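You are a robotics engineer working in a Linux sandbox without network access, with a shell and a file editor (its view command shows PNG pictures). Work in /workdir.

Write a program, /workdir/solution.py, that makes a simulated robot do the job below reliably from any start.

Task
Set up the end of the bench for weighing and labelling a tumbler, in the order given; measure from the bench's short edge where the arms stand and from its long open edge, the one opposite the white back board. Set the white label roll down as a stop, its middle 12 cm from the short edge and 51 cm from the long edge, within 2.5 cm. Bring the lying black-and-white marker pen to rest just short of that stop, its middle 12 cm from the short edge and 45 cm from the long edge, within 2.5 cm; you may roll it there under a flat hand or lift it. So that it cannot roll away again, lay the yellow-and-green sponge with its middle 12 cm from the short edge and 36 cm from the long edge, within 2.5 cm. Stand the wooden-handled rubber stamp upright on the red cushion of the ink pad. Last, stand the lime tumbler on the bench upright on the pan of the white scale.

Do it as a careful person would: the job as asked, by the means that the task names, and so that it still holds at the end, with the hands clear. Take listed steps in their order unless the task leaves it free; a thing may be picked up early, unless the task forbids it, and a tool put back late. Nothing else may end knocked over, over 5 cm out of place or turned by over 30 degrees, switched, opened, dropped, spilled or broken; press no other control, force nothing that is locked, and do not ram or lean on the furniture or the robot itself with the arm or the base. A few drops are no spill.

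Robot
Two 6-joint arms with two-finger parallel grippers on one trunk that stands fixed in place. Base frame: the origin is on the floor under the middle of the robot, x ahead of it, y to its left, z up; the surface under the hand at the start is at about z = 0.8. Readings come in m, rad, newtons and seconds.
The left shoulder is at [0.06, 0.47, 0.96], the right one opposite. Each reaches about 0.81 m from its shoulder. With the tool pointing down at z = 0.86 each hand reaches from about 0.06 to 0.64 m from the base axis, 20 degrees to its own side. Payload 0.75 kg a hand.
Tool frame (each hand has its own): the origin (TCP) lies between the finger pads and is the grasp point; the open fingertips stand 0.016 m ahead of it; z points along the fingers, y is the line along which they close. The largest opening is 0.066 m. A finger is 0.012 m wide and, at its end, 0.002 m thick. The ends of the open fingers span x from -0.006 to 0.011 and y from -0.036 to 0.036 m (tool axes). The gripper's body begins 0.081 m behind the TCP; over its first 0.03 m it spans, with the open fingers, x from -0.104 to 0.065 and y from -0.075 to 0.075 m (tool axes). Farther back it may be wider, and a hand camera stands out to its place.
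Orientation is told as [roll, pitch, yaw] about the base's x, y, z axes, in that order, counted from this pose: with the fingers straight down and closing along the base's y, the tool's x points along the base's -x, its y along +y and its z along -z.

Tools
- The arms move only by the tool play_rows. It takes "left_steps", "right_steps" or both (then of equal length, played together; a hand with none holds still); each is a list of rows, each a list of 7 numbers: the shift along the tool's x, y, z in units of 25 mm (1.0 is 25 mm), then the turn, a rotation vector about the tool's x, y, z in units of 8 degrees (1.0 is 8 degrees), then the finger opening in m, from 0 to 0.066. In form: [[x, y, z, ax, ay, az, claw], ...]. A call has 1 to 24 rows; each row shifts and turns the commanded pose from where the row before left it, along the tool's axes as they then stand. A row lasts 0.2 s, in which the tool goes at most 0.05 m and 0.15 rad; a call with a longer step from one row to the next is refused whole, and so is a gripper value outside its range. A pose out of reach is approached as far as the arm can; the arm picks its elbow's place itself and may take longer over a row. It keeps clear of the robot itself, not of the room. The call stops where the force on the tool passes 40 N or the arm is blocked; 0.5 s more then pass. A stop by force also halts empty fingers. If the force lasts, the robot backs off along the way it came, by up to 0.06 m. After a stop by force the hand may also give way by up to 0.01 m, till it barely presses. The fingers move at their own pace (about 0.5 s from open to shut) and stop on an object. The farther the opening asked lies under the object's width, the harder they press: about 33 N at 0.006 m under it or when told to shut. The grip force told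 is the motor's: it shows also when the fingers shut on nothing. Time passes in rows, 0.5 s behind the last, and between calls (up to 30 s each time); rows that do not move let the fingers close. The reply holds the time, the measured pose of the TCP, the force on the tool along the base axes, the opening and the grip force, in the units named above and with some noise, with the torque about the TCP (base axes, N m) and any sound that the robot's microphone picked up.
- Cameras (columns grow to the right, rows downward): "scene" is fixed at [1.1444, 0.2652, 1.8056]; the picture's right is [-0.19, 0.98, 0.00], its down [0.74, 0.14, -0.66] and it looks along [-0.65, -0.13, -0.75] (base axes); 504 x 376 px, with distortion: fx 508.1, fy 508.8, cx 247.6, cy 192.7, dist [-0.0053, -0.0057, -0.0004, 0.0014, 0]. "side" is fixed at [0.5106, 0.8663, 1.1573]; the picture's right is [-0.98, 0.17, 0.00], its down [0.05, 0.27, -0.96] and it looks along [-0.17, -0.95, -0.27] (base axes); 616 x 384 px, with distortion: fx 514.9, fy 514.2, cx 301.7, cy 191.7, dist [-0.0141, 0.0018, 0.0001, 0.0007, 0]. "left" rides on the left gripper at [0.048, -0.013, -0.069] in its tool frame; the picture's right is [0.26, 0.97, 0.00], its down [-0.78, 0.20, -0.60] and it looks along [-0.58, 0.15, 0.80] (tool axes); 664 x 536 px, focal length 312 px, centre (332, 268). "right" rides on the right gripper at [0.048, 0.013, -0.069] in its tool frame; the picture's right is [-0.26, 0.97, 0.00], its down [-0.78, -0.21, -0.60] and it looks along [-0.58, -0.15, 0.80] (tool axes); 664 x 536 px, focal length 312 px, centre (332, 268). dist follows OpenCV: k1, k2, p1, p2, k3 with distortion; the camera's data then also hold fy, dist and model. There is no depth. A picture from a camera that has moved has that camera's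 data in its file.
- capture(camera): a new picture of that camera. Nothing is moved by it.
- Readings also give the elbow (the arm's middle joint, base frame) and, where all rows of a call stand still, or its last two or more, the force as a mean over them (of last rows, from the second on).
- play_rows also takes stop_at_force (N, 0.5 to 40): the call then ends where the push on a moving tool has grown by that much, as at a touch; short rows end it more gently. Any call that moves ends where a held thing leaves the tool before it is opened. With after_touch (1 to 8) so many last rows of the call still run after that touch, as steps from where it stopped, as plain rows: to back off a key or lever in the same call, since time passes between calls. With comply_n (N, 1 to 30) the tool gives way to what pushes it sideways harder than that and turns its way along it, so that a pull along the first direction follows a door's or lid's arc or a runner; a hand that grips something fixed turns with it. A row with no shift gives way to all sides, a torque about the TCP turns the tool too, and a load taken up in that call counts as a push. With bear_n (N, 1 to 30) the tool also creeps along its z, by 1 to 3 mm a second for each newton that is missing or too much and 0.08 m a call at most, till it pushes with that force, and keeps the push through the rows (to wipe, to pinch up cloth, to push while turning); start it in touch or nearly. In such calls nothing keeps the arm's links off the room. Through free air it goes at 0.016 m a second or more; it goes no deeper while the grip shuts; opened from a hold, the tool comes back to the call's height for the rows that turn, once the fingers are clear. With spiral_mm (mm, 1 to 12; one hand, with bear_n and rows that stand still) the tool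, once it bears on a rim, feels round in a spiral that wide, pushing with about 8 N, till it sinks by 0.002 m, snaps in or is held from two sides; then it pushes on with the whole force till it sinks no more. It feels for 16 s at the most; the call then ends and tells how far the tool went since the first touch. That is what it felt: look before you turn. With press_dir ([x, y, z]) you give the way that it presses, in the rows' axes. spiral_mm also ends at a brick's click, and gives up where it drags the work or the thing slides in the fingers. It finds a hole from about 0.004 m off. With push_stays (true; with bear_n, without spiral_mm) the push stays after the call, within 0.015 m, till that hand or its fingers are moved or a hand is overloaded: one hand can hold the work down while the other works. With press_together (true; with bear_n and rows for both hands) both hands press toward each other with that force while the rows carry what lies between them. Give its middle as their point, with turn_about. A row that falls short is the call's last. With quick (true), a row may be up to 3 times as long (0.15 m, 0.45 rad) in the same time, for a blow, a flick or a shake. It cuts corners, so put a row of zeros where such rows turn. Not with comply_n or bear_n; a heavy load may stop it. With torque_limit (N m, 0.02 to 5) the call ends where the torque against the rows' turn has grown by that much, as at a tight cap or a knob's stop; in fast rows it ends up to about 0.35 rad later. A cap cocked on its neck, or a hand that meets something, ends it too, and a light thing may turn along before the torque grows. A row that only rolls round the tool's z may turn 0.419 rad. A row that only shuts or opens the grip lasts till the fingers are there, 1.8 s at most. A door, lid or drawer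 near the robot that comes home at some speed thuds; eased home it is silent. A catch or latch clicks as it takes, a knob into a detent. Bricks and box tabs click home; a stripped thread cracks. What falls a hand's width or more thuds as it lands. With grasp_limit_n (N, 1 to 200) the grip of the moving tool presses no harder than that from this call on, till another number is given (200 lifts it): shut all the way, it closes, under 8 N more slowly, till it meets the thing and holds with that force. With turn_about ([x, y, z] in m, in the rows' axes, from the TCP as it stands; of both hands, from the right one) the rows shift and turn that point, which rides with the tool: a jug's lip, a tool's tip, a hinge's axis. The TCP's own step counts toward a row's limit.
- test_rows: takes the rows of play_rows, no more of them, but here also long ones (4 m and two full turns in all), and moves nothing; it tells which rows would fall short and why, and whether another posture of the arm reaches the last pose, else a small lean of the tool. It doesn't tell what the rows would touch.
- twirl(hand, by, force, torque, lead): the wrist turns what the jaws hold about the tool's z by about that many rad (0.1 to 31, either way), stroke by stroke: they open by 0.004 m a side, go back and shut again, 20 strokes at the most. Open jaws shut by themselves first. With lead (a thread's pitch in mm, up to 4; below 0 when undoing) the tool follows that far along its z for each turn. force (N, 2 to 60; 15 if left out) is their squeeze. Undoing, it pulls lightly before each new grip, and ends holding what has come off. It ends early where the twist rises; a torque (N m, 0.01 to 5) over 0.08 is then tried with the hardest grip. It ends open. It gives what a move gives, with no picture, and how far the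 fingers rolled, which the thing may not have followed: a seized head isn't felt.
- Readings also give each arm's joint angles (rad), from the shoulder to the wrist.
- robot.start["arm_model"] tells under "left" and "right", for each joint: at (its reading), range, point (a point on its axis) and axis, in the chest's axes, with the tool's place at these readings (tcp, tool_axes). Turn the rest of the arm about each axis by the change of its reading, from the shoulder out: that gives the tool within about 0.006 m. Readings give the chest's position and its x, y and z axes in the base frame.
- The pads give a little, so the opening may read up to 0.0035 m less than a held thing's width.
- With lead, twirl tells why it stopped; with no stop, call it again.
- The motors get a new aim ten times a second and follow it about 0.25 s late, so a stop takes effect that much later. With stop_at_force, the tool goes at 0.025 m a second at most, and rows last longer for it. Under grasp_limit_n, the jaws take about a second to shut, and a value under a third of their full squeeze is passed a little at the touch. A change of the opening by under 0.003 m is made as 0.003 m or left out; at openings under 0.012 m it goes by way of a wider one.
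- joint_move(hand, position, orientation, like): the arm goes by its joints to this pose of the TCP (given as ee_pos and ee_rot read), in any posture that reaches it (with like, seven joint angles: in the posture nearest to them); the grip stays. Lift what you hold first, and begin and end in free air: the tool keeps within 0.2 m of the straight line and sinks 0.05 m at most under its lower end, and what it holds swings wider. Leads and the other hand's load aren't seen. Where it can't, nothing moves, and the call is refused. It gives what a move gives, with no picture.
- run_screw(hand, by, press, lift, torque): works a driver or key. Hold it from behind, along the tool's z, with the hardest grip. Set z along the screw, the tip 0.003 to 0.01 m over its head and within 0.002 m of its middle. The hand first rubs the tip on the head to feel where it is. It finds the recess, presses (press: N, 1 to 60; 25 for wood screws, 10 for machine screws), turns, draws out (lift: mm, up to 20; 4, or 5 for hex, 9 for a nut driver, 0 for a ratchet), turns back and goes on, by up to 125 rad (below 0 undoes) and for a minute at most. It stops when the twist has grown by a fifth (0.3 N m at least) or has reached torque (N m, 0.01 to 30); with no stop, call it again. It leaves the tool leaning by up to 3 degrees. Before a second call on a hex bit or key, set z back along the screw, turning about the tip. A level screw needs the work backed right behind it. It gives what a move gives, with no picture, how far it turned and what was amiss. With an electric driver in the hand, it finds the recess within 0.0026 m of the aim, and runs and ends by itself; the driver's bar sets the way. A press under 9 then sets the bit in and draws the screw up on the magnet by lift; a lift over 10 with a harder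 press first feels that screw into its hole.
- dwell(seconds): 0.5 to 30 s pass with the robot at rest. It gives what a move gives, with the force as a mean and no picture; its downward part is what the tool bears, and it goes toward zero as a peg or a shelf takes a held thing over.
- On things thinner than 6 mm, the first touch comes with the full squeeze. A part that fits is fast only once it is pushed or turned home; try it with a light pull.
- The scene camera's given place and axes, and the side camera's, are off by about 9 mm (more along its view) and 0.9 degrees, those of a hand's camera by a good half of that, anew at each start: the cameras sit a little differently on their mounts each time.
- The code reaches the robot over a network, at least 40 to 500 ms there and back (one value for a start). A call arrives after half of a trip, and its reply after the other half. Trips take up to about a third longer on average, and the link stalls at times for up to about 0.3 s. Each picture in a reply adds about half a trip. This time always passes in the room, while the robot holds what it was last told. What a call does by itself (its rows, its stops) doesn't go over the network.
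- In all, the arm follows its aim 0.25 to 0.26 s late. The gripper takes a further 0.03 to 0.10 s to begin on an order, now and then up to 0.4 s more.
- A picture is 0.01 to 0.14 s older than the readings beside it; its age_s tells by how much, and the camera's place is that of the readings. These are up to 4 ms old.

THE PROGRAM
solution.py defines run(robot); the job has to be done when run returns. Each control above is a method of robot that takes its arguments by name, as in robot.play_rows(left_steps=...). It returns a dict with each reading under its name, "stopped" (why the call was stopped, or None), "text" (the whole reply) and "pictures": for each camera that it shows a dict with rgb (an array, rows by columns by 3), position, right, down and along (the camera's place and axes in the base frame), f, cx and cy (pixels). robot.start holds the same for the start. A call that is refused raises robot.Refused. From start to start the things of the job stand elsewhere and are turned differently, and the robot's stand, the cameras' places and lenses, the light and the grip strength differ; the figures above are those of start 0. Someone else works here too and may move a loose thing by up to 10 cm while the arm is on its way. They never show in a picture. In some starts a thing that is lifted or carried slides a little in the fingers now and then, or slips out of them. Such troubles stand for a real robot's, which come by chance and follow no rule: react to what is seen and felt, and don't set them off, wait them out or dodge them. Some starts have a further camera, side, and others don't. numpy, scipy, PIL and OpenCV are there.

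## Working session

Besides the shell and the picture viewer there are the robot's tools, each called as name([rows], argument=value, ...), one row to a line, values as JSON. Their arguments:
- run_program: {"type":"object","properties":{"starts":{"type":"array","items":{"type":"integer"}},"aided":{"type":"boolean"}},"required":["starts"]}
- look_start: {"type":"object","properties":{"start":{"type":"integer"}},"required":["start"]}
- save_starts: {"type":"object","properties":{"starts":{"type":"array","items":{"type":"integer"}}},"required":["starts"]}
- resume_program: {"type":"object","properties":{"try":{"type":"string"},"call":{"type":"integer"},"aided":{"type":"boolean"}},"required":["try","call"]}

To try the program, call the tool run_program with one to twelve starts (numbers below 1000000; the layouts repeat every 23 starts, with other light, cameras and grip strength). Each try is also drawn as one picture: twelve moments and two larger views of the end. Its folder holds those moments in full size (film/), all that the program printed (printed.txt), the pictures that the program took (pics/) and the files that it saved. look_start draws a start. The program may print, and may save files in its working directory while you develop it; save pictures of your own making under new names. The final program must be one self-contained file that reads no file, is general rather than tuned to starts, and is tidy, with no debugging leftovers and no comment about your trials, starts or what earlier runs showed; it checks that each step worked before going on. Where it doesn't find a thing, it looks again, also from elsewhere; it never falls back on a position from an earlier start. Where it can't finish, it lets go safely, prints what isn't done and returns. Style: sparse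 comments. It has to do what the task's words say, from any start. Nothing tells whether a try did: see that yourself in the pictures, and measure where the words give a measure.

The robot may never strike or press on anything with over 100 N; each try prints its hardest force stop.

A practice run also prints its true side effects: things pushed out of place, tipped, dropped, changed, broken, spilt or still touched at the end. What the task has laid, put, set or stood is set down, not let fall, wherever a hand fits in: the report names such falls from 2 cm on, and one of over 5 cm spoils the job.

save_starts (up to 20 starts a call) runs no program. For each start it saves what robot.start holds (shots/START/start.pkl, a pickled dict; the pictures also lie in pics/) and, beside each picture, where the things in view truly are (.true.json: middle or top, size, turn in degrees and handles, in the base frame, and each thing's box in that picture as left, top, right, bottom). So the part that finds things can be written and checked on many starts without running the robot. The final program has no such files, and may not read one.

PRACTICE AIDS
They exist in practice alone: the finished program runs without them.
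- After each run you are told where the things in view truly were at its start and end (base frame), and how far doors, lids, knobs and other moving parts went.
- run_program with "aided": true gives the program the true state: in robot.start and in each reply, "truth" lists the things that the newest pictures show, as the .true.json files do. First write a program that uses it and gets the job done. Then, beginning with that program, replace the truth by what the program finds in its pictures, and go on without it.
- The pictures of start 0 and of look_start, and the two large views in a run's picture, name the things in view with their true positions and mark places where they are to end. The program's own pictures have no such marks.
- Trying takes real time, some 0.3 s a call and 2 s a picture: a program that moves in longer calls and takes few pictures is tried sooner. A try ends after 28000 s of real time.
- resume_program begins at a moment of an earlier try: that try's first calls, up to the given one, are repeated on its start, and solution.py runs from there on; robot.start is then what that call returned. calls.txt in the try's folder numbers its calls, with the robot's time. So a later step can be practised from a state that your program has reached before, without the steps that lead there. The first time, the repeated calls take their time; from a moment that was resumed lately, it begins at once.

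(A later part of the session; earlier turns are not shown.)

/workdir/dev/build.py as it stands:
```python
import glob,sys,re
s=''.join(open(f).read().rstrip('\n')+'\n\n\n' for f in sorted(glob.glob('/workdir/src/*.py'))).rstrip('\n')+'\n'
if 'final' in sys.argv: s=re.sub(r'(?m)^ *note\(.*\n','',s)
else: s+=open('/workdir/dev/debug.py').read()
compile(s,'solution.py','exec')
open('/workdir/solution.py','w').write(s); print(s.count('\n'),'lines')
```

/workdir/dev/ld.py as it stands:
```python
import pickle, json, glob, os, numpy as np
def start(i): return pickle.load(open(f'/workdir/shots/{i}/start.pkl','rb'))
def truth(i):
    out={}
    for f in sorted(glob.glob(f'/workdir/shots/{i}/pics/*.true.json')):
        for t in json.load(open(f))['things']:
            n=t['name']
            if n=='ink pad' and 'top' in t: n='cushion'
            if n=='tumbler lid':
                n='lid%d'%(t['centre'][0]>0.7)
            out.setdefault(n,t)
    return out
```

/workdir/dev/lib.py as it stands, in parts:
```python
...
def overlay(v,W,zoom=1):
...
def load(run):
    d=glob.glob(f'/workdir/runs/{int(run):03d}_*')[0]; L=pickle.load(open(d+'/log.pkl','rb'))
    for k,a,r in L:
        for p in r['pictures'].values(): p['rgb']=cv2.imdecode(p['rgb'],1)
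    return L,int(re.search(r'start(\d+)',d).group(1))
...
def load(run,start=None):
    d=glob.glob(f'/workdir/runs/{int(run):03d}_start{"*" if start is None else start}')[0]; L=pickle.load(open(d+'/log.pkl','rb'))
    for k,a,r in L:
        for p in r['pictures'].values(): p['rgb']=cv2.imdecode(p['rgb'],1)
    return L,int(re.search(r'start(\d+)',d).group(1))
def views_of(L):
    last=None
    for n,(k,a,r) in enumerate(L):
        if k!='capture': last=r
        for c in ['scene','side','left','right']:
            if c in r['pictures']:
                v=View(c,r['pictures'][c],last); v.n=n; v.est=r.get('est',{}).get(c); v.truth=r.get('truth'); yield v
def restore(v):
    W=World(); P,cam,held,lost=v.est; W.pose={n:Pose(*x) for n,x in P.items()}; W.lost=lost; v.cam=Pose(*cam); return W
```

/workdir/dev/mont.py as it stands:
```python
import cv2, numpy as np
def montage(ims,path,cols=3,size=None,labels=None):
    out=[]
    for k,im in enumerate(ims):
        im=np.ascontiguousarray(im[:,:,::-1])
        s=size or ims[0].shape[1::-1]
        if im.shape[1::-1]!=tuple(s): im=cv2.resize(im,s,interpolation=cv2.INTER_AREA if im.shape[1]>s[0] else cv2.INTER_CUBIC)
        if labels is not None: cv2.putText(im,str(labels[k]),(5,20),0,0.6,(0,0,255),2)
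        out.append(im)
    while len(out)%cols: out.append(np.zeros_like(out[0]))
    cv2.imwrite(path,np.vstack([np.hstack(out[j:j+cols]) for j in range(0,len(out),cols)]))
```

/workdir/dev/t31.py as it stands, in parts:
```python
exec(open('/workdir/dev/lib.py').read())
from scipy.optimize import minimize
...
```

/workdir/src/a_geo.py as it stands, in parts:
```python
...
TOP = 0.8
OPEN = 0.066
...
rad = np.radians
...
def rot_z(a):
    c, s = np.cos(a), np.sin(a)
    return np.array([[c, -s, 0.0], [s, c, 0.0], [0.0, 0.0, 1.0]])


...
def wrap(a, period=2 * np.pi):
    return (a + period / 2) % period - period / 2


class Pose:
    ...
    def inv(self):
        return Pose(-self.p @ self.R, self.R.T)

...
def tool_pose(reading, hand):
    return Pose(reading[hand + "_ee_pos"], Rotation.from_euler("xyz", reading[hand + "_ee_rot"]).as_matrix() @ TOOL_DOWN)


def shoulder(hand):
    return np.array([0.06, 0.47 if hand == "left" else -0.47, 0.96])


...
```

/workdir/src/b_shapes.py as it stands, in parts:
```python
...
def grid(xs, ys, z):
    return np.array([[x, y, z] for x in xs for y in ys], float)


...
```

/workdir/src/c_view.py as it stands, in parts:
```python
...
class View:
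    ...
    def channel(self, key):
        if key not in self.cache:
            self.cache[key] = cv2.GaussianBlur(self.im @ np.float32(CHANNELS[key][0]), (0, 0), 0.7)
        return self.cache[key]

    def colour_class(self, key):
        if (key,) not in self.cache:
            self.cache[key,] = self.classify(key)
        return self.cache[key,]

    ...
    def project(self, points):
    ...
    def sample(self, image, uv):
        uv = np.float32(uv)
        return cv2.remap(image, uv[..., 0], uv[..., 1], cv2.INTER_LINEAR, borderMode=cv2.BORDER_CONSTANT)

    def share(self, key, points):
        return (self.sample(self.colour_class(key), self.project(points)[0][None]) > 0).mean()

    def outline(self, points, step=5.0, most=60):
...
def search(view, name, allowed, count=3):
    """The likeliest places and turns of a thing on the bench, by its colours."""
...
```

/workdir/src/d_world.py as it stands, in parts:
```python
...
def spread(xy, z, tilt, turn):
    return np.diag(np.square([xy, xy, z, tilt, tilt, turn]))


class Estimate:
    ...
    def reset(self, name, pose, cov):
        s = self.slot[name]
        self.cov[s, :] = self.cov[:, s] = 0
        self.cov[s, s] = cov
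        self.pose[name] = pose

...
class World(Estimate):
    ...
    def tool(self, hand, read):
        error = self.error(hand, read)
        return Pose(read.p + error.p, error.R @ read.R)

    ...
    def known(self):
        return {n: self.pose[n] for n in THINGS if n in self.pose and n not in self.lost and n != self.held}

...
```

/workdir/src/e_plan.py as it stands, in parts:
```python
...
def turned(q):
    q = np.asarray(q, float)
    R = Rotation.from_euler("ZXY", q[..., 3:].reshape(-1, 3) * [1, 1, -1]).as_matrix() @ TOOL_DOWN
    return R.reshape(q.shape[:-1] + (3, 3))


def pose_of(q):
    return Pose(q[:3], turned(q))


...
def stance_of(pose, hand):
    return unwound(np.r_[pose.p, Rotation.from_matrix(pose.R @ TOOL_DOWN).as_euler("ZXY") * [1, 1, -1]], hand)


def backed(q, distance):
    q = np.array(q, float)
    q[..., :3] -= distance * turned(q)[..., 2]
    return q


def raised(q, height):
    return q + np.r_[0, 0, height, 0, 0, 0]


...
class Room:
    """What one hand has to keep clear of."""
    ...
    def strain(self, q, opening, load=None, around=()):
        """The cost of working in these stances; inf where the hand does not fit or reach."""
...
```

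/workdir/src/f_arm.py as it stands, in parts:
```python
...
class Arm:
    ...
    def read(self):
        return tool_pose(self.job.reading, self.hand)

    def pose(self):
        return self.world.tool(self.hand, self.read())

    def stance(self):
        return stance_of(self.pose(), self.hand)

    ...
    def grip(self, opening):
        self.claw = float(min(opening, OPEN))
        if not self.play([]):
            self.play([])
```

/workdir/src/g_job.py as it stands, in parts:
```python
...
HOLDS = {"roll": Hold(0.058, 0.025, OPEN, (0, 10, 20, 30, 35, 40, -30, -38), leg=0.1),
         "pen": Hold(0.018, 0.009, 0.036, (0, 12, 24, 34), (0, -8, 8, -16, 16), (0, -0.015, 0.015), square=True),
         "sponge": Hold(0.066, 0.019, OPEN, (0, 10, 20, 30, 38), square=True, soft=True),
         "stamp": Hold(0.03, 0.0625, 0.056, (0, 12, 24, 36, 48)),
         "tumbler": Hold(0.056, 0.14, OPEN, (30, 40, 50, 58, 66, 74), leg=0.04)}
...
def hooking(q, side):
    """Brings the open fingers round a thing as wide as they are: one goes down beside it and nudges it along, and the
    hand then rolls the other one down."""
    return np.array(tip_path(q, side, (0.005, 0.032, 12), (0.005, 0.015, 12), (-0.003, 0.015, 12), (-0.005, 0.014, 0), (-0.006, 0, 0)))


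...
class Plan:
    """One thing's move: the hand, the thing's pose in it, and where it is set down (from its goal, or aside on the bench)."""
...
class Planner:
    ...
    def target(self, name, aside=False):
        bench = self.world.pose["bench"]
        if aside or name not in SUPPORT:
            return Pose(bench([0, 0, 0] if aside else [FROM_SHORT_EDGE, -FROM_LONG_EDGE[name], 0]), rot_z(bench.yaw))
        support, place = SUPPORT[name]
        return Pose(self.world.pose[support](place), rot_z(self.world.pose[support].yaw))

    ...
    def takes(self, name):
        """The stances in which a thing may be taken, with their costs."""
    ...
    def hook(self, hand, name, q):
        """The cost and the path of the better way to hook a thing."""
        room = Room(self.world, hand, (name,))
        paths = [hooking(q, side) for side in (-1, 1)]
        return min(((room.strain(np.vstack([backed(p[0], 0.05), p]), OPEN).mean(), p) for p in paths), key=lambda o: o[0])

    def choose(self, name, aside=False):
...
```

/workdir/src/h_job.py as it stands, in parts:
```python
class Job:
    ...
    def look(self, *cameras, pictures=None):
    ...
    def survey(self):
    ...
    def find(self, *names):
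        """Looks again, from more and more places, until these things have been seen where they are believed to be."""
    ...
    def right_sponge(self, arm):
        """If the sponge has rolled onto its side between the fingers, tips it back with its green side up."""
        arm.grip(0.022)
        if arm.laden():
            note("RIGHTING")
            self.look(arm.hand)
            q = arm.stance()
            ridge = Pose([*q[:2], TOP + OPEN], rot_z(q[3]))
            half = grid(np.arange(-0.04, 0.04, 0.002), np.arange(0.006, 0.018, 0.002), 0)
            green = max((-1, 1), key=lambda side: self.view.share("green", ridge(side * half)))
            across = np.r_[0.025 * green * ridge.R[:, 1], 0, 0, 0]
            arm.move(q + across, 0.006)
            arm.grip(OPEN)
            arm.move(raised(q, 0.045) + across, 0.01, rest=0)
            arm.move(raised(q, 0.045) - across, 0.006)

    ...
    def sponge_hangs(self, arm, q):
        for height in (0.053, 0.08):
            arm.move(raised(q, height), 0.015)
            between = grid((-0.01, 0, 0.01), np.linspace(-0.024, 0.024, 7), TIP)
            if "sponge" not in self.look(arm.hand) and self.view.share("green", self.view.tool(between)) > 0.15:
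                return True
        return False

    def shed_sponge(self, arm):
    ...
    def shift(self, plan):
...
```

View /workdir/dev/a.png

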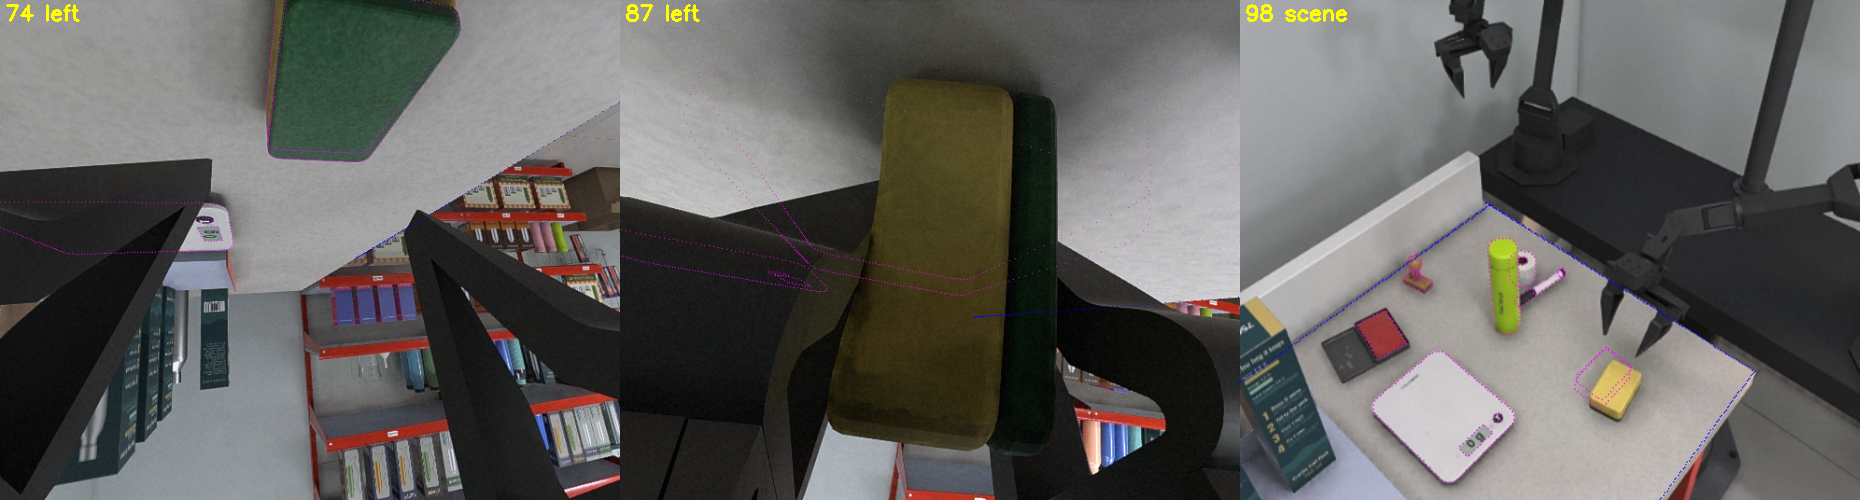

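```bash
cd /workdir && export OMP_NUM_THREADS=1 OPENBLAS_NUM_THREADS=1 && python - <<'EOF'
exec(open('/workdir/dev/lib.py').read())
ims=[]
for st,ns in((66,(77,87,97,98)),(68,(80,89,99,100))):
    L,i=load(23,st)
    for v in views_of(L):
        if v.n in ns:
            im=overlay(v,restore(v)); im=cv2.resize(im,(480,390)); cv2.putText(im,f'{st} {v.n} {v.name}',(5,20),0,0.7,(255,255,0),2); ims.append(im)
cv2.imwrite('/workdir/dev/b.png',np.vstack([np.hstack(ims[k:k+4]) for k in (0,4)])[:,:,::-1])
EOF
```

```text
(no output)
```

View /workdir/dev/b.png

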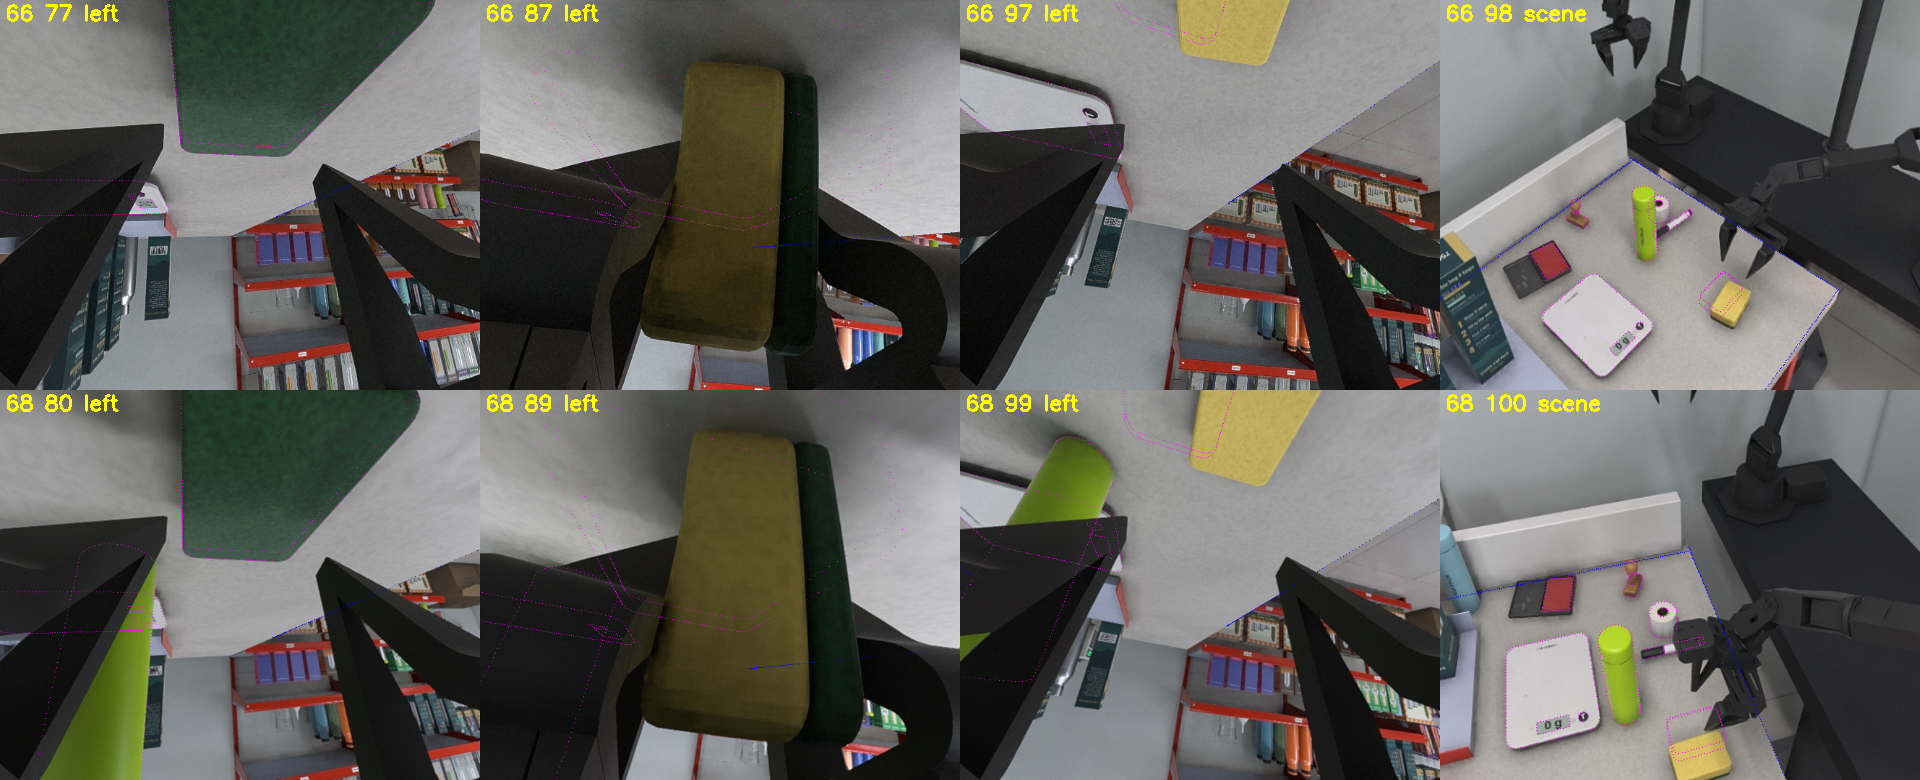

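```bash
cd /workdir && export OMP_NUM_THREADS=1 OPENBLAS_NUM_THREADS=1 && cat > dev/t32.py <<'EOF'
# hook steps: z miss and the sponge's rise
import sys,glob,re,pickle,numpy as np
for run in sys.argv[1:]:
  for d in sorted(glob.glob(f'/workdir/runs/{int(run):03d}_*')):
    N=open(d+'/notes.txt').read().split('\n'); L=pickle.load(open(d+'/log.pkl','rb'))
    def sp(n):
        for t in L[n][2].get('truth') or []:
            if t['name']=='sponge': return np.array(t['centre'])*1000
        return np.full(3,np.nan)
    plan=None
    for k,l in enumerate(N):
        if ' PLAN ' in l: plan=l
        if 'gripped' in l and 'sponge' in plan:
            j=k-1
            while 'move 0.004' not in N[j]: j-=1
            while 'move 0.004' in N[j-1]: j-=1
            st=[]
            while 'gripped' not in N[j] and len(st)<4:
                if 'miss' in N[j]:
                    n=int(N[j].split()[0]); m=eval(N[j].split('miss')[1]); st.append('%4.1f %4.1f|%3.0f %3.0f'%(m[1],m[2],(sp(n)-sp(n-1))[1],sp(n)[2]-816))
                j+=1
            print(d[-11:].split('/')[-1],plan.split('sponge')[1].replace('.0','').ljust(22),'  '.join(st))
EOF
python dev/t32.py 21 22 23; cat dev/x_sponge.py
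```

```text
021_start17  left  [0, 0, 38]      -1.4  2.4|  0   0   0.2  1.3|  2   0   0.2 -0.9|  2   0   0.6 -3.6|  1   0
021_start19  left  [-0, 0, 38]      0.1 -2.4|  0   0   1.2  1.1|  1   0  -1.0 -0.2|  4   0  -0.1 -0.4|  0   0
021_start20  left  [-0, 0, 38]     -1.7 -1.4|  0   0   1.7  3.8|  1   0  -0.4 -0.6|  3   0  -1.3 -3.5|  2   0
021_start22  left  [0, 0, 30]      -0.6 -2.0|  0   0   0.6  3.0|  1   0  -1.0  0.0|  4   0  -0.1 -3.2|  1   0
021_start27  left  [-0, 0, 38]     -0.7 -1.7|  0   0   0.7  3.6|  2   0   0.1 -0.9|  2   1  -0.5 -3.3|  2   0
021_start28  left aside [-0, 0, 38] -0.1 -0.8|  0   0  -1.2  0.3|  0   0  -0.2 -0.4| -4   0   0.7 -0.1| -2   0
021_start28  right  [0, 0, 38]      0.4  1.1|  0   0  -0.5 -1.3|  3   1   0.0  0.4|  2   0   1.1 -1.3|  0   0
021_start33  left  [0, 0, 38]      -0.2 -2.3|  0   0   1.1 -1.3| -3   0   0.6  0.4| -1   0   0.4 -0.0| -1   0
021_start39  left  [-0, 0, 20]     -0.7 -0.7|  0   0   0.5  0.4| -4   0   0.4 -0.3| -2   0  -1.4  0.5|  0   0
022_start21  left  [0, 0, 38]      -0.6 -0.6|  0   0  -0.1 -0.4| -2   0   0.1  1.1| -2   0  -0.2  1.2| -1   0
022_start25  left  [-1, 0, 38]     -1.0  0.6|  0   0   0.8  3.8|  2   0   0.5 -0.7|  2   0   0.0 -2.2|  1   0
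022_start26  left  [0, 0, 20]      -0.2 -1.5|  0   0   1.6 -0.4| -3   0  -0.9  1.0| -1   0  -1.3 -0.2| -1   0
022_start46  left  [-1, 0, 20]      1.1 -1.4|  0   0   0.1  1.2|  2   0  -0.3 -1.1|  3   0   0.9  0.3|  1   0
022_start47  left  [0, 0, 38]      -0.1 -2.7|  0   0   1.6  0.3| -3   0   0.2  0.7| -2   0  -0.4 -0.1| -1   0
022_start52  left  [0, 0, 20]      -0.1  0.9|  0   0   1.3  0.5|  0   0   0.1  0.2|  4   0  -0.3 -1.1|  2   0
022_start53  left  [-0, 0, 38]     -0.6 -1.2|  0   0   0.6 -0.4| -2   0   0.5  0.9| -3   0  -1.2 -0.2|  0   0
022_start54  left  [0, 0, 20]      -0.5 -2.9|  0   0  -1.6  1.6|  0   0   0.7 -0.4| -5   0   0.2 -1.8| -1   0
022_start55  left  [0, 0, 20]      -0.1 -2.3|  0   0   0.1 -0.0| -2   0  -0.0 -0.0| -3   0  -0.3 -0.2| -1   0
022_start57  left  [0, 0, 20]      -0.3 -0.4|  0   0  -0.2  0.0| -2   0   0.0 -0.8| -2   0  -0.2 -0.2| -1   0
023_start58  left  [0, 0, 20]      -0.4 -2.2|  0   0  -0.5  0.5| -2   0   0.5 -0.2| -3   0  -1.4  0.9|  0   0
023_start59  left  [-0, 0, 20]     -0.3 -0.2|  0   0  -0.8  0.2| -1   0  -0.1 -0.9| -3   0  -0.2 -0.1| -1   0
023_start60  left  [-0, 0, 20]     -1.0  1.0|  0   0  -0.2 -1.7| -2   0   0.2 -0.0| -2   0   0.1 -0.2| -2   0
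023_start61  left  [-0, 0, 30]     -1.1  0.5|  0   0   1.0  1.6|  1   0   0.4  0.3|  3   0   0.3 -2.2|  1   0
023_start62  left  [0, 0, 20]       0.7 -0.6|  0   0  -0.9 -0.2| -1   0   0.3 -0.1| -4   0  -0.8  0.9|  0   0
023_start63  left  [0, -0, 38]      0.0 -1.9|  0   0   0.9  1.3|  1   0  -1.1 -0.5|  4   0   1.4 -3.3|  0   0
023_start64  left  [0, 0, 38]       0.6 -0.6|  0   0   0.5  1.2|  2   0  -0.6  0.0|  3   0   0.7 -1.4|  0   0
023_start65  left  [0, 0, 38]       1.2 -0.3|  0   0   1.7  0.4|  0   0   0.4 -0.2|  4   0  -0.1 -1.0|  2   0
023_start66  left  [0, 0, 38]      -0.2 -1.9|  0   0   0.8  3.6|  3   3   0.8 -2.9|  3   7  -1.2 -0.6|  1  17
023_start67  left  [0, 0, 38]      -1.3 -1.5|  0   0   0.7 -0.4| -2   0  -0.5  0.2| -2   0   0.2 -1.9| -2   0
023_start68  left  [0, 0, 30]      -1.9 -3.0|  0   0   1.5  3.8|  2   2   0.9 -2.4|  3   5  -1.8 -0.7|  2  19
023_start70  left  [-0, 0, 38]     -1.0 -1.4|  0   0   1.2 -0.8| -3   0   0.1  0.8| -1   0  -1.7  0.9| -1   0

def _truth(job):
    for t in job.reading['truth']:
        if t['name']=='sponge': return np.r_[t['centre'],t['top_z']]
    return np.full(4,np.nan)
def _run(robot):
    job=Job(robot); job.find=lambda *a:None; job.survey(); W=job.world; P=job.planner; arm=job.arms['left']; hold=HOLDS['sponge']
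    rng=np.random.default_rng(1)
    grip0=Arm.grip
    def grip(s,o,**k):
        try: grip0(s,o,**k)
        except Slip: note('false slip')
    Arm.grip=grip
    move0=Arm.move
    def move(s,path,*a,**k):
        for _ in range(3):
            try: return move0(s,path,*a,**k)
            except Slip: note('false slip in move')
    Arm.move=move
    res=[]
    for rep in range(3):
      for height,angle,speed in ((0.019,90,0.01),(0.019,25,0.01),(0.027,90,0.01),(0.027,20,0.01),(0.019,90,0.045),(0.019,-25,0.01)):
        pitch=(10,30,20)[rep]
        hold.height=height
        pose=W.pose['sponge']; hold.pitches=rad([pitch]); takes,_=P.takes('sponge')
        q=min(takes,key=lambda q:abs(wrap(q[3])))
        plan=Plan('sponge','left',pose_of(q).inv()*pose,Pose(),False,W.known())
        P.outdated=lambda p:False
        def approach(plan,height=height):
            q=P.taking(plan); path=hooking(raised(q,0.019-height),1 if rng.random()<2 and W.pose['sponge'].p[1]>Y0 else -1); path[-1,2]+=height-0.019; return path
        if not res: Y0=pose.p[1]; X0=pose.p[0]
        P.approach=approach
        try: job.take(plan)
        except Mishap as m:
            print('take',m); job.let_go(plan); job.look('left'); continue
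        q=arm.stance(); arm.move(raised(q,0.02),0.01); ok=_truth(job)[2]
        q[:2]+=np.array([X0,Y0])-_truth(job)[:2]; q[3]-=wrap(W.pose['sponge'].yaw,np.pi)
        arm.move(raised(q,0.01),0.01); job.set_down(arm,q)
        a=_truth(job); pose=arm.pose()*plan.grip
        arm.grip(OPEN); W.held=None; W.reset('sponge',Pose([*pose.p[:2],TOP],rot_z(pose.yaw)),spread(0.01,0.0003,0.003,0.1))
        out=[]
        for k in range(4):
            q=arm.stance(); tip=pose_of(q)([0.0085,0,TIP])[2]; rise=TOP+0.032+0.003-tip
            back=-np.array([np.cos(q[3]),np.sin(q[3]),0])*rise/np.tan(rad(angle))
            e=q+np.r_[back+rise*UP,0,0,0]
            arm.move([e,raised(e,0.015)],speed)
            b=_truth(job); out.append((1000*(b-a)).round().astype(int).tolist())
            if b[3]<0.836: break
            arm.move([e,q],0.01); arm.grip(0.05); arm.grip(OPEN)
        res.append(out); print('h',height,'ang',angle,'v',speed,'p',pitch,'lift %.3f'%ok,'open',arm.opening(),out)
        arm.move(backed(arm.stance(),0.05)); job.look('left')
```

```bash
cd /workdir && export OMP_NUM_THREADS=1 OPENBLAS_NUM_THREADS=1 && cat > dev/ed.py <<'EOF'
def sub(f,a,b):
    f='/workdir/src/'+f; s=open(f).read(); assert s.count(a)==1,(f,a,s.count(a)); open(f,'w').write(s.replace(a,b))
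EOF
python - <<'EOF'
import sys; sys.path.insert(0,'dev')
from ed import sub
sub('g_job.py','(0.005, 0.015, 12), (-0.003, 0.015, 12), (-0.005, 0.014, 0), (-0.006, 0, 0)','(0.005, 0.021, 12), (-0.003, 0.0145, 12), (-0.005, 0.013, 0), (-0.006, 0, 0)')
sub('g_job.py','''        """The cost and the path of the better way to hook a thing."""
        room = Room(self.world, hand, (name,))
        paths = [hooking(q, side) for side in (-1, 1)]
        return min(((room.strain(np.vstack([backed(p[0], 0.05), p]), OPEN).mean(), p) for p in paths), key=lambda o: o[0])
''','''        """The cost and the path of the better way to hook a thing. A nudge away from the shoulder is the steadier one."""
        room, options = Room(self.world, hand, (name,)), []
        for side in (-1, 1):
            path = hooking(q, side)
            inward = side * turned(q)[:, 1] @ (q[:3] - shoulder(hand)) > 0
            options.append((room.strain(np.vstack([backed(path[0], 0.05), path]), OPEN).mean() + 0.8 * inward, path))
        return min(options, key=lambda o: o[0])
''')
sub('c_view.py','''    def share(self, key, points):
        return (self.sample(self.colour_class(key), self.project(points)[0][None]) > 0).mean()
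''','''    def at(self, image, points):
        return self.sample(image, self.project(points)[0][None])[0]
''')
sub('h_job.py','self.view.share("green", ridge(side * half))','self.view.at(self.view.channel("green"), ridge(side * half)).mean()')
sub('h_job.py','''            if "sponge" not in self.look(arm.hand) and self.view.share("green", self.view.tool(between)) > 0.15:
                return True
''','''            if "sponge" not in self.look(arm.hand):
                view = self.view
                if (view.at(view.colour_class("green"), view.tool(between)) > 0).mean() > 0.15:
                    return True
''')
EOF
python - <<'EOF'
exec(open('/workdir/dev/lib.py').read())
for d in sorted(glob.glob('/workdir/runs/*/notes.txt')):
    for l in open(d):
        if 'RIGHTING' in l:
            run,st=re.search(r'runs/(\d+)_start(\d+)',d).groups(); n=int(l.split()[0])+1
            try: L,_=load(run,st)
            except Exception as e: print(d,e); continue
            for v in views_of(L):
                if v.n==n and v.est:
                    W=restore(v); e=W.pose[v.name]; r=tool_pose(v.reading,v.name); q=stance_of(Pose(r.p+e.p,e.R@r.R),v.name)
                    ridge=Pose([*q[:2],TOP+OPEN],rot_z(q[3])); half=grid(np.arange(-0.04,0.04,0.002),np.arange(0.006,0.018,0.002),0)
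                    print(run,st,n,[round(float(v.at(v.channel('green'),ridge(s*half)).mean()),3) for s in(-1,1)],[round(float((v.at(v.colour_class('green'),ridge(s*half))>0).mean()),2) for s in(-1,1)], np.round(v.at(v.im[:,:,1],ridge(half+[0,0.003,0])).mean(),2))
EOF
cat dev/mk.sh
```

```text
023 66 87 [-0.021, -0.029] [0.0, 0.0] 0.24
023 68 89 [-0.026, -0.034] [0.0, 0.0] 0.31
#!/bin/bash
# debug build plus an experiment that replaces _run
python /workdir/dev/build.py >/dev/null; cat "$1" >> /workdir/solution.py
```

```bash
cd /workdir && export OMP_NUM_THREADS=1 OPENBLAS_NUM_THREADS=1 && python - <<'EOF'
exec(open('/workdir/dev/lib.py').read())
np.set_printoptions(linewidth=200,suppress=True)
for st,n in((66,87),(68,89)):
    L,_=load(23,st)
    for v in views_of(L):
        if v.n==n:
            W=restore(v); e=W.pose[v.name]; r=tool_pose(v.reading,v.name); tool=Pose(r.p+e.p,e.R@r.R)
            ys=np.linspace(-0.04,0.04,17)
            for x in (-0.03,-0.015,0):
                P=tool(grid([x],ys,0)); print(st,x,v.project(P)[0][[0,8,16]].round().tolist())
                print('  g',(100*v.at(v.channel('green'),P)).round().astype(int)); print('  y',(100*v.at(v.channel('yellow'),P)).round().astype(int))
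EOF
```

```text
66 -0.03 [[181.0, 309.0], [311.0, 331.0], [426.0, 351.0]]
  g [ 0 -2 -1 -1 -2 -4 -6 -7 -7 -7 -7 -8 -7 -7 -8  0  5]
  y [ 1  7 10 11  4 15 22 23 23 23 24 24 24 24 25  2  2]
66 -0.015 [[180.0, 271.0], [322.0, 298.0], [446.0, 321.0]]
  g [-1 -1 -2 -3 -3 -6 -6 -6 -6 -8 -8 -7 -7 -5  2  9  8]
  y [ 3  3  7 10 13 19 23 25 25 25 26 26 25 24  0  3  2]
66 0 [[178.0, 224.0], [336.0, 257.0], [471.0, 286.0]]
  g [-1  0 -1 -2 -2 -6 -4 -4 -5 -5 -6 -6 -5  4  9 11 -2]
  y [ 2  2  2  3  2 26 25 25 26 25 27 25 26  2  3  4  2]
68 -0.03 [[185.0, 310.0], [315.0, 333.0], [430.0, 353.0]]
  g [ 0 -1 -2 -2 -1 -4 -5 -5 -5 -5 -5 -5 -5 -5 -6 -5 -6]
  y [ 0  0  7 11  4 20 25 26 26 26 26 26 27 28 28 28 30]
68 -0.015 [[184.0, 271.0], [327.0, 299.0], [452.0, 324.0]]
  g [ 0  0  0 -2 -3 -5 -5 -6 -5 -6 -6 -5 -6 -6 -6 -7 -3]
  y [ 2  1  2  7 18 24 28 28 29 29 28 29 29 30 31 33 17]
68 0 [[183.0, 224.0], [341.0, 259.0], [477.0, 288.0]]
  g [-1  0 -1  0 -4 -5 -6 -6 -6 -6 -6 -7 -6 -6 -5  7 12]
  y [ 3  2  2  2 15 28 29 30 30 30 30 30 32 32 30  2  3]
```

```bash
cd /workdir && export OMP_NUM_THREADS=1 OPENBLAS_NUM_THREADS=1 && python - <<'EOF'
import sys; sys.path.insert(0,'dev')
from ed import sub
s=open('src/h_job.py').read()
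i,j=s.index('            q = arm.stance()\n            ridge'),s.index('            arm.move(q + across, 0.006)')
sub('h_job.py',s[i:j],'''            q, view = arm.stance(), self.view
            line = view.tool(grid([0], np.linspace(-0.05, 0.05, 51), 0))
            green, yellow = (view.at(view.channel(key), line).argmax() for key in ("green", "yellow"))
            across = np.r_[0.025 * np.sign(green - yellow) * turned(q)[:, 1], 0, 0, 0]
''')
EOF
cat > dev/x3.py <<'EOF'

def _truth(job):
    for t in job.reading['truth']:
        if t['name']=='sponge': return np.r_[t['centre']]
    return np.full(3,np.nan)
def _run(robot):
    job=Job(robot); job.survey(); W=job.world; P=job.planner; hold=HOLDS['sponge']
    home=P.target('sponge',True).inv()*W.pose['sponge']
    rises=[]; move0=Arm.move
    def move(s,path,speed=0.03,rest=3):
        move0(s,path,speed,rest)
        if speed in(0.004,0.007) and not W.held: rises.append(round(1000*_truth(job)[2]-816))
    Arm.move=move
    for rep in range(10):
        job.find('sponge')
        pitch=(38,30)[rep%2]; hold.pitches=rad([pitch]); takes,_=P.takes('sponge')
        q=min(takes,key=lambda q:abs(wrap(q[3])))
        here=P.target('sponge',True).inv()*W.pose['sponge']
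        plan=Plan('sponge','left',pose_of(q).inv()*W.pose['sponge'],Pose(home.p,home.R if abs(wrap(home.yaw-here.yaw))<1.5 else home.R@rot_z(np.pi)),True,W.known())
        side=-1
        def hook(hand,name,q):
            p=hooking(q,side)
            if rep==9: p[2,2]+=0.013; p[3,2]+=0.008
            return 0,p
        P.hook=hook
        del rises[:]
        try: job.shift(plan); r='ok'
        except Mishap as m: r=str(m)
        print(rep,pitch,rises[:4],r)
    job.look('scene','left'); print('sponge' in W.sure)
EOF
bash dev/mk.sh dev/x3.py
```

```text
(no output)
```

run_program(starts=[66,68,27,25], aided=true)

```text
start 66: the program ran to its end; ended at 522 s after 295 calls; force stops 0; side effects: none; picture: runs/024_start66/film.png
truly, at the start (base frame, m): label roll middle [0.286, -0.36, 0.822], turned 137.0 degrees; bench top top [0.95, -0.24, 0.8], turned -90.0 degrees; marker pen middle [0.371, -0.085, 0.809], turned 0.0 degrees; sponge middle [0.446, 0.043, 0.816]; rubber stamp middle [0.521, -0.407, 0.839], turned -78.0 degrees; ink pad top [0.661, -0.352, 0.814], turned -103.0 degrees; lime travel tumbler middle [0.47, -0.187, 0.897], turned 129.0 degrees; kitchen scale pan top [0.694, -0.148, 0.818], turned -180.0 degrees; tumbler lid middle [0.47, -0.187, 0.985], turned 129.0 degrees; kitchen scale tare button middle [0.639, -0.044, 0.819], slid to -0.0 (shut 0.0, open 0.002); ink pad middle [0.696, -0.36, 0.808], turned -103.0 degrees
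truly, at the end (base frame, m): label roll middle [0.286, -0.36, 0.822], turned 137.0 degrees; bench top top [0.95, -0.24, 0.8], turned -90.0 degrees; marker pen middle [0.371, -0.085, 0.809], turned 0.0 degrees; sponge middle [0.44, 0.042, 0.816]; rubber stamp middle [0.521, -0.407, 0.839], turned -78.0 degrees; ink pad top [0.661, -0.352, 0.814], turned -103.0 degrees; lime travel tumbler middle [0.47, -0.187, 0.897], turned 129.0 degrees; kitchen scale pan top [0.694, -0.148, 0.818], turned -180.0 degrees; kitchen scale tare button middle [0.639, -0.044, 0.819], slid to -0.0 (shut 0.0, open 0.002); tumbler lid middle [0.47, -0.187, 0.985], turned 129.0 degrees; kitchen scale middle [0.694, -0.13, 0.809], turned -180.0 degrees
truly, parts that move: kitchen scale tare button slides from 0 (shut) to 2 (open) mm: -0 at the start, -0 to -0 on the way, -0 at the end; top drawer unit drawer slides from 0 (shut) to 455 (open) mm: 0 at the start, 0 to 0 on the way, 0 at the end
0 38 [0, 0, 0, 0] ok
1 30 [0, 0, 0, 0] ok
2 38 [0, 0, 0, 0] ok
3 30 [0, 0, 0, 0] ok
4 38 [0, 0, 0, 0] ok
5 30 [0, 0, 0, 0] ok
6 38 [0, 0, 0, 0] ok
7 30 [0, 0, 0, 0] ok
8 38 [0, 0, 1, 0] ok
9 30 [0, 0, 0, 0] ok
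True
calls 295 pictures 79 cpu 36

start 68: the program ran to its end; ended at 515 s after 296 calls; force stops 0; side effects: none; picture: runs/024_start68/film.png
truly, at the start (base frame, m): label roll middle [0.347, -0.281, 0.822], turned 158.0 degrees; bench top top [1.0, -0.14, 0.8], turned -90.0 degrees; marker pen middle [0.366, -0.02, 0.809], turned 0.0 degrees; sponge middle [0.407, 0.105, 0.816]; rubber stamp middle [0.447, -0.285, 0.839], turned 62.0 degrees; ink pad top [0.622, -0.302, 0.814], turned -102.0 degrees; lime travel tumbler middle [0.521, 0.022, 0.897], turned -5.0 degrees; kitchen scale pan top [0.655, -0.082, 0.818], turned -180.0 degrees; tumbler lid middle [0.521, 0.022, 0.985], turned -5.0 degrees; ink pad middle [0.657, -0.31, 0.808], turned -102.0 degrees; kitchen scale tare button middle [0.6, 0.022, 0.819], slid to -0.0 (shut 0.0, open 0.002); kitchen scale middle [0.655, -0.064, 0.809], turned -180.0 degrees
truly, at the end (base frame, m): label roll middle [0.347, -0.281, 0.822], turned 158.0 degrees; bench top top [1.0, -0.14, 0.8], turned -90.0 degrees; marker pen middle [0.366, -0.02, 0.809], turned 0.0 degrees; sponge middle [0.404, 0.111, 0.816]; rubber stamp middle [0.447, -0.285, 0.839], turned 62.0 degrees; ink pad top [0.622, -0.302, 0.814], turned -102.0 degrees; lime travel tumbler middle [0.521, 0.022, 0.897], turned -5.0 degrees; kitchen scale pan top [0.655, -0.082, 0.818], turned -180.0 degrees; tumbler lid middle [0.521, 0.022, 0.985], turned -5.0 degrees; kitchen scale tare button middle [0.6, 0.022, 0.819], slid to -0.0 (shut 0.0, open 0.002); kitchen scale middle [0.655, -0.064, 0.809], turned -180.0 degrees
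truly, parts that move: kitchen scale tare button slides from 0 (shut) to 2 (open) mm: -0 at the start, -0 to -0 on the way, -0 at the end
0 38 [0, 0, 0, 0] ok
1 30 [0, 0, 0, 0] ok
2 38 [0, 0, 0, 0] ok
3 30 [0, 0, 0, 0] ok
4 38 [0, 0, 0, 0] ok
5 30 [0, 0, 0, 0] ok
6 38 [0, 0, 0, 0] ok
7 30 [0, 0, 0, 0] ok
8 38 [0, 0, 0, 0] ok
9 30 [0, 1, 0, 0] ok
True
calls 296 pictures 79 cpu 39

start 27: the program ran to its end; ended at 539 s after 303 calls; force stops 0; side effects: none; picture: runs/024_start27/film.png
truly, at the start (base frame, m): label roll middle [0.394, -0.419, 0.822], turned 180.0 degrees; bench top top [0.95, -0.24, 0.8], turned -90.0 degrees; marker pen middle [0.422, -0.076, 0.809], turned 0.0 degrees; sponge middle [0.448, 0.137, 0.816]; rubber stamp middle [0.507, -0.392, 0.839], turned 149.0 degrees; ink pad top [0.63, -0.359, 0.814], turned -138.0 degrees; lime travel tumbler middle [0.47, -0.145, 0.897], turned -70.0 degrees; kitchen scale pan top [0.658, -0.148, 0.818], turned 180.0 degrees; tumbler lid middle [0.47, -0.145, 0.985], turned -70.0 degrees; ink pad middle [0.655, -0.386, 0.808], turned -138.0 degrees; kitchen scale tare button middle [0.603, -0.044, 0.819], slid to -0.0 (shut 0.0, open 0.002); tumbler lid middle [0.833, -0.4, 0.985], turned 180.0 degrees; kitchen scale middle [0.658, -0.13, 0.809], turned 180.0 degrees
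truly, at the end (base frame, m): label roll middle [0.394, -0.419, 0.822], turned 180.0 degrees; bench top top [0.95, -0.24, 0.8], turned -90.0 degrees; marker pen middle [0.422, -0.076, 0.809], turned 0.0 degrees; sponge middle [0.448, 0.142, 0.816]; rubber stamp middle [0.507, -0.392, 0.839], turned 149.0 degrees; ink pad top [0.63, -0.359, 0.814], turned -138.0 degrees; lime travel tumbler middle [0.47, -0.145, 0.897], turned -70.0 degrees; kitchen scale pan top [0.658, -0.148, 0.818], turned 180.0 degrees; kitchen scale tare button middle [0.603, -0.044, 0.819], slid to -0.0 (shut 0.0, open 0.002); tumbler lid middle [0.47, -0.145, 0.985], turned -70.0 degrees; kitchen scale middle [0.658, -0.13, 0.809], turned 180.0 degrees
truly, parts that move: kitchen scale tare button slides from 0 (shut) to 2 (open) mm: -0 at the start, -0 to -0 on the way, -0 at the end; top drawer unit drawer slides from 0 (shut) to 455 (open) mm: 0 at the start, 0 to 0 on the way, 0 at the end
0 38 [0, 0, 0, 0] ok
1 30 [0, 0, 0, 0] ok
2 38 [0, 0, 0, 0] ok
3 30 [0, 0, 0, 0] ok
4 38 [0, 0, 0, 0] ok
5 30 [0, 0, 0, 0] ok
6 38 [0, 0, 0, 0] ok
7 30 [0, 0, 0, 0] ok
8 38 [0, 0, 0, 0] ok
9 30 [0, 1, 0, 0] ok
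True
calls 303 pictures 79 cpu 35

start 25: the program ran to its end; ended at 547 s after 281 calls; force stops 0; side effects: none; picture: runs/024_start25/film.png
truly, at the start (base frame, m): label roll middle [0.305, -0.409, 0.822], turned 64.0 degrees; marker pen middle [0.301, -0.127, 0.809], turned 0.0 degrees; sponge middle [0.457, 0.06, 0.816]; rubber stamp middle [0.507, -0.362, 0.839], turned 84.0 degrees; ink pad top [0.597, -0.386, 0.814], turned -79.0 degrees; lime travel tumbler middle [0.52, -0.164, 0.897], turned -175.0 degrees; kitchen scale pan top [0.677, -0.148, 0.818], turned 180.0 degrees; tumbler lid middle [0.52, -0.164, 0.985], turned -175.0 degrees; kitchen scale tare button middle [0.622, -0.044, 0.819], slid to -0.0 (shut 0.0, open 0.002)
truly, at the end (base frame, m): label roll middle [0.305, -0.409, 0.822], turned 64.0 degrees; marker pen middle [0.301, -0.127, 0.809], turned 0.0 degrees; sponge middle [0.461, 0.064, 0.816]; rubber stamp middle [0.507, -0.362, 0.839], turned 84.0 degrees; ink pad top [0.597, -0.386, 0.814], turned -79.0 degrees; lime travel tumbler middle [0.52, -0.164, 0.897], turned -175.0 degrees; kitchen scale pan top [0.677, -0.148, 0.818], turned 180.0 degrees; kitchen scale tare button middle [0.622, -0.044, 0.819], slid to -0.0 (shut 0.0, open 0.002); tumbler lid middle [0.52, -0.164, 0.985], turned -175.0 degrees; kitchen scale middle [0.677, -0.13, 0.809], turned 180.0 degrees
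truly, parts that move: kitchen scale tare button slides from 0 (shut) to 2 (open) mm: -0 at the start, -0 to -0 on the way, -0 at the end; top drawer unit drawer slides from 0 (shut) to 455 (open) mm: 0 at the start, 0 to 0 on the way, 0 at the end
0 38 [0, 0, 0, 0] ok
1 30 [0, 0, 0, 0] ok
2 38 [0, 0, 0, 0] ok
3 30 [0, 0, 0, 0] ok
4 38 [0, 0, 0, 0] ok
5 30 [0, 0, 0, 0] ok
6 38 [0, 0, 0, 0] ok
7 30 [0, 0, 0, 0] ok
8 38 [0, 0, 0, 0] ok
9 30 [0, 1, 0, 0] ok
True
calls 281 pictures 79 cpu 37
```

```bash
cd /workdir && cat > dev/x4.py <<'EOF'

def _run(robot):
    job=Job(robot); W=job.world; arm=job.arms['left']; arm.claw=0.045
    def cal(view):
        W.reset('left mount',W.mount['left'],spread(0.004,0.004,0.006,0.006)); W.calibrated.add('left')
    W.calibrate=cal
    job.right_sponge(arm); arm.grip(OPEN); job.shed_sponge(arm); arm.move(raised(arm.stance(),0.05)); print(job.look('left'))
EOF
bash dev/mk.sh dev/x4.py
```

```text
(no output)
```

resume_program(try="023_start66", call=85)

```text
start 66: the program ran to its end; ended at 177 s after 14 calls; force stops 0; side effects: none; picture: runs/025_start66/film.png
truly, at the start (base frame, m): label roll middle [0.286, -0.36, 0.822], turned 137.0 degrees; bench top top [0.95, -0.24, 0.8], turned -90.0 degrees; marker pen middle [0.371, -0.085, 0.809], turned 0.0 degrees; sponge middle [0.446, 0.043, 0.816]; rubber stamp middle [0.521, -0.407, 0.839], turned -78.0 degrees; ink pad top [0.661, -0.352, 0.814], turned -103.0 degrees; lime travel tumbler middle [0.47, -0.187, 0.897], turned 129.0 degrees; kitchen scale pan top [0.694, -0.148, 0.818], turned -180.0 degrees; tumbler lid middle [0.47, -0.187, 0.985], turned 129.0 degrees; kitchen scale tare button middle [0.639, -0.044, 0.819], slid to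 -0.0 (shut 0.0, open 0.002); ink pad middle [0.696, -0.36, 0.808], turned -103.0 degrees
truly, at the end (base frame, m): label roll middle [0.351, -0.253, 0.822], turned 138.0 degrees; bench top top [0.95, -0.24, 0.8], turned -90.0 degrees; marker pen middle [0.355, -0.198, 0.809], turned -6.0 degrees; sponge middle [0.462, 0.02, 0.816]; rubber stamp middle [0.521, -0.407, 0.839], turned -78.0 degrees; ink pad top [0.661, -0.352, 0.814], turned -103.0 degrees; lime travel tumbler middle [0.47, -0.187, 0.897], turned 129.0 degrees; kitchen scale pan top [0.694, -0.148, 0.818], turned -180.0 degrees; tumbler lid middle [0.47, -0.187, 0.985], turned 129.0 degrees; kitchen scale tare button middle [0.639, -0.044, 0.819], slid to -0.0 (shut 0.0, open 0.002); kitchen scale middle [0.694, -0.13, 0.809], turned -180.0 degrees
truly, parts that move: kitchen scale tare button slides from 0 (shut) to 2 (open) mm: -0 at the start, -0 to -0 on the way, -0 at the end
  1 RIGHTING
{'scale'}
calls 14 pictures 4 cpu 1
```

resume_program(try="023_start68", call=85)

```text
start 68: the program ran to its end; ended at 177 s after 16 calls; force stops 0; side effects: none; picture: runs/026_start68/film.png
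truly, at the start (base frame, m): label roll middle [0.347, -0.281, 0.822], turned 158.0 degrees; bench top top [1.0, -0.14, 0.8], turned -90.0 degrees; marker pen middle [0.366, -0.02, 0.809], turned 0.0 degrees; sponge middle [0.407, 0.105, 0.816]; rubber stamp middle [0.447, -0.285, 0.839], turned 62.0 degrees; ink pad top [0.622, -0.302, 0.814], turned -102.0 degrees; lime travel tumbler middle [0.521, 0.022, 0.897], turned -5.0 degrees; kitchen scale pan top [0.655, -0.082, 0.818], turned -180.0 degrees; tumbler lid middle [0.521, 0.022, 0.985], turned -5.0 degrees; ink pad middle [0.657, -0.31, 0.808], turned -102.0 degrees; kitchen scale tare button middle [0.6, 0.022, 0.819], slid to -0.0 (shut 0.0, open 0.002); kitchen scale middle [0.655, -0.064, 0.809], turned -180.0 degrees
truly, at the end (base frame, m): label roll middle [0.405, -0.154, 0.822], turned 159.0 degrees; bench top top [1.0, -0.14, 0.8], turned -90.0 degrees; marker pen middle [0.401, -0.089, 0.808], turned 0.0 degrees; sponge middle [0.417, 0.086, 0.816]; rubber stamp middle [0.447, -0.285, 0.839], turned 62.0 degrees; ink pad top [0.622, -0.302, 0.814], turned -102.0 degrees; lime travel tumbler middle [0.521, 0.022, 0.897], turned -5.0 degrees; kitchen scale pan top [0.655, -0.082, 0.818], turned -180.0 degrees; tumbler lid middle [0.521, 0.022, 0.985], turned -5.0 degrees; kitchen scale tare button middle [0.6, 0.022, 0.819], slid to -0.0 (shut 0.0, open 0.002); kitchen scale middle [0.655, -0.064, 0.809], turned -180.0 degrees
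truly, parts that move: kitchen scale tare button slides from 0 (shut) to 2 (open) mm: -0 at the start, -0 to -0 on the way, -0 at the end
  3 RIGHTING
{'tumbler', 'sponge'}
calls 16 pictures 4 cpu 1
```

```bash
cd /workdir && python - <<'EOF'
import cv2,glob,numpy as np
ims=[cv2.resize(cv2.imread(sorted(glob.glob(f'runs/{r}/pics/*left.png'))[-1]),(400,323)) for r in('025_start66','026_start68')]
cv2.imwrite('dev/a.png',np.hstack(ims))
EOF
python dev/build.py
```

```text
1781 lines
```

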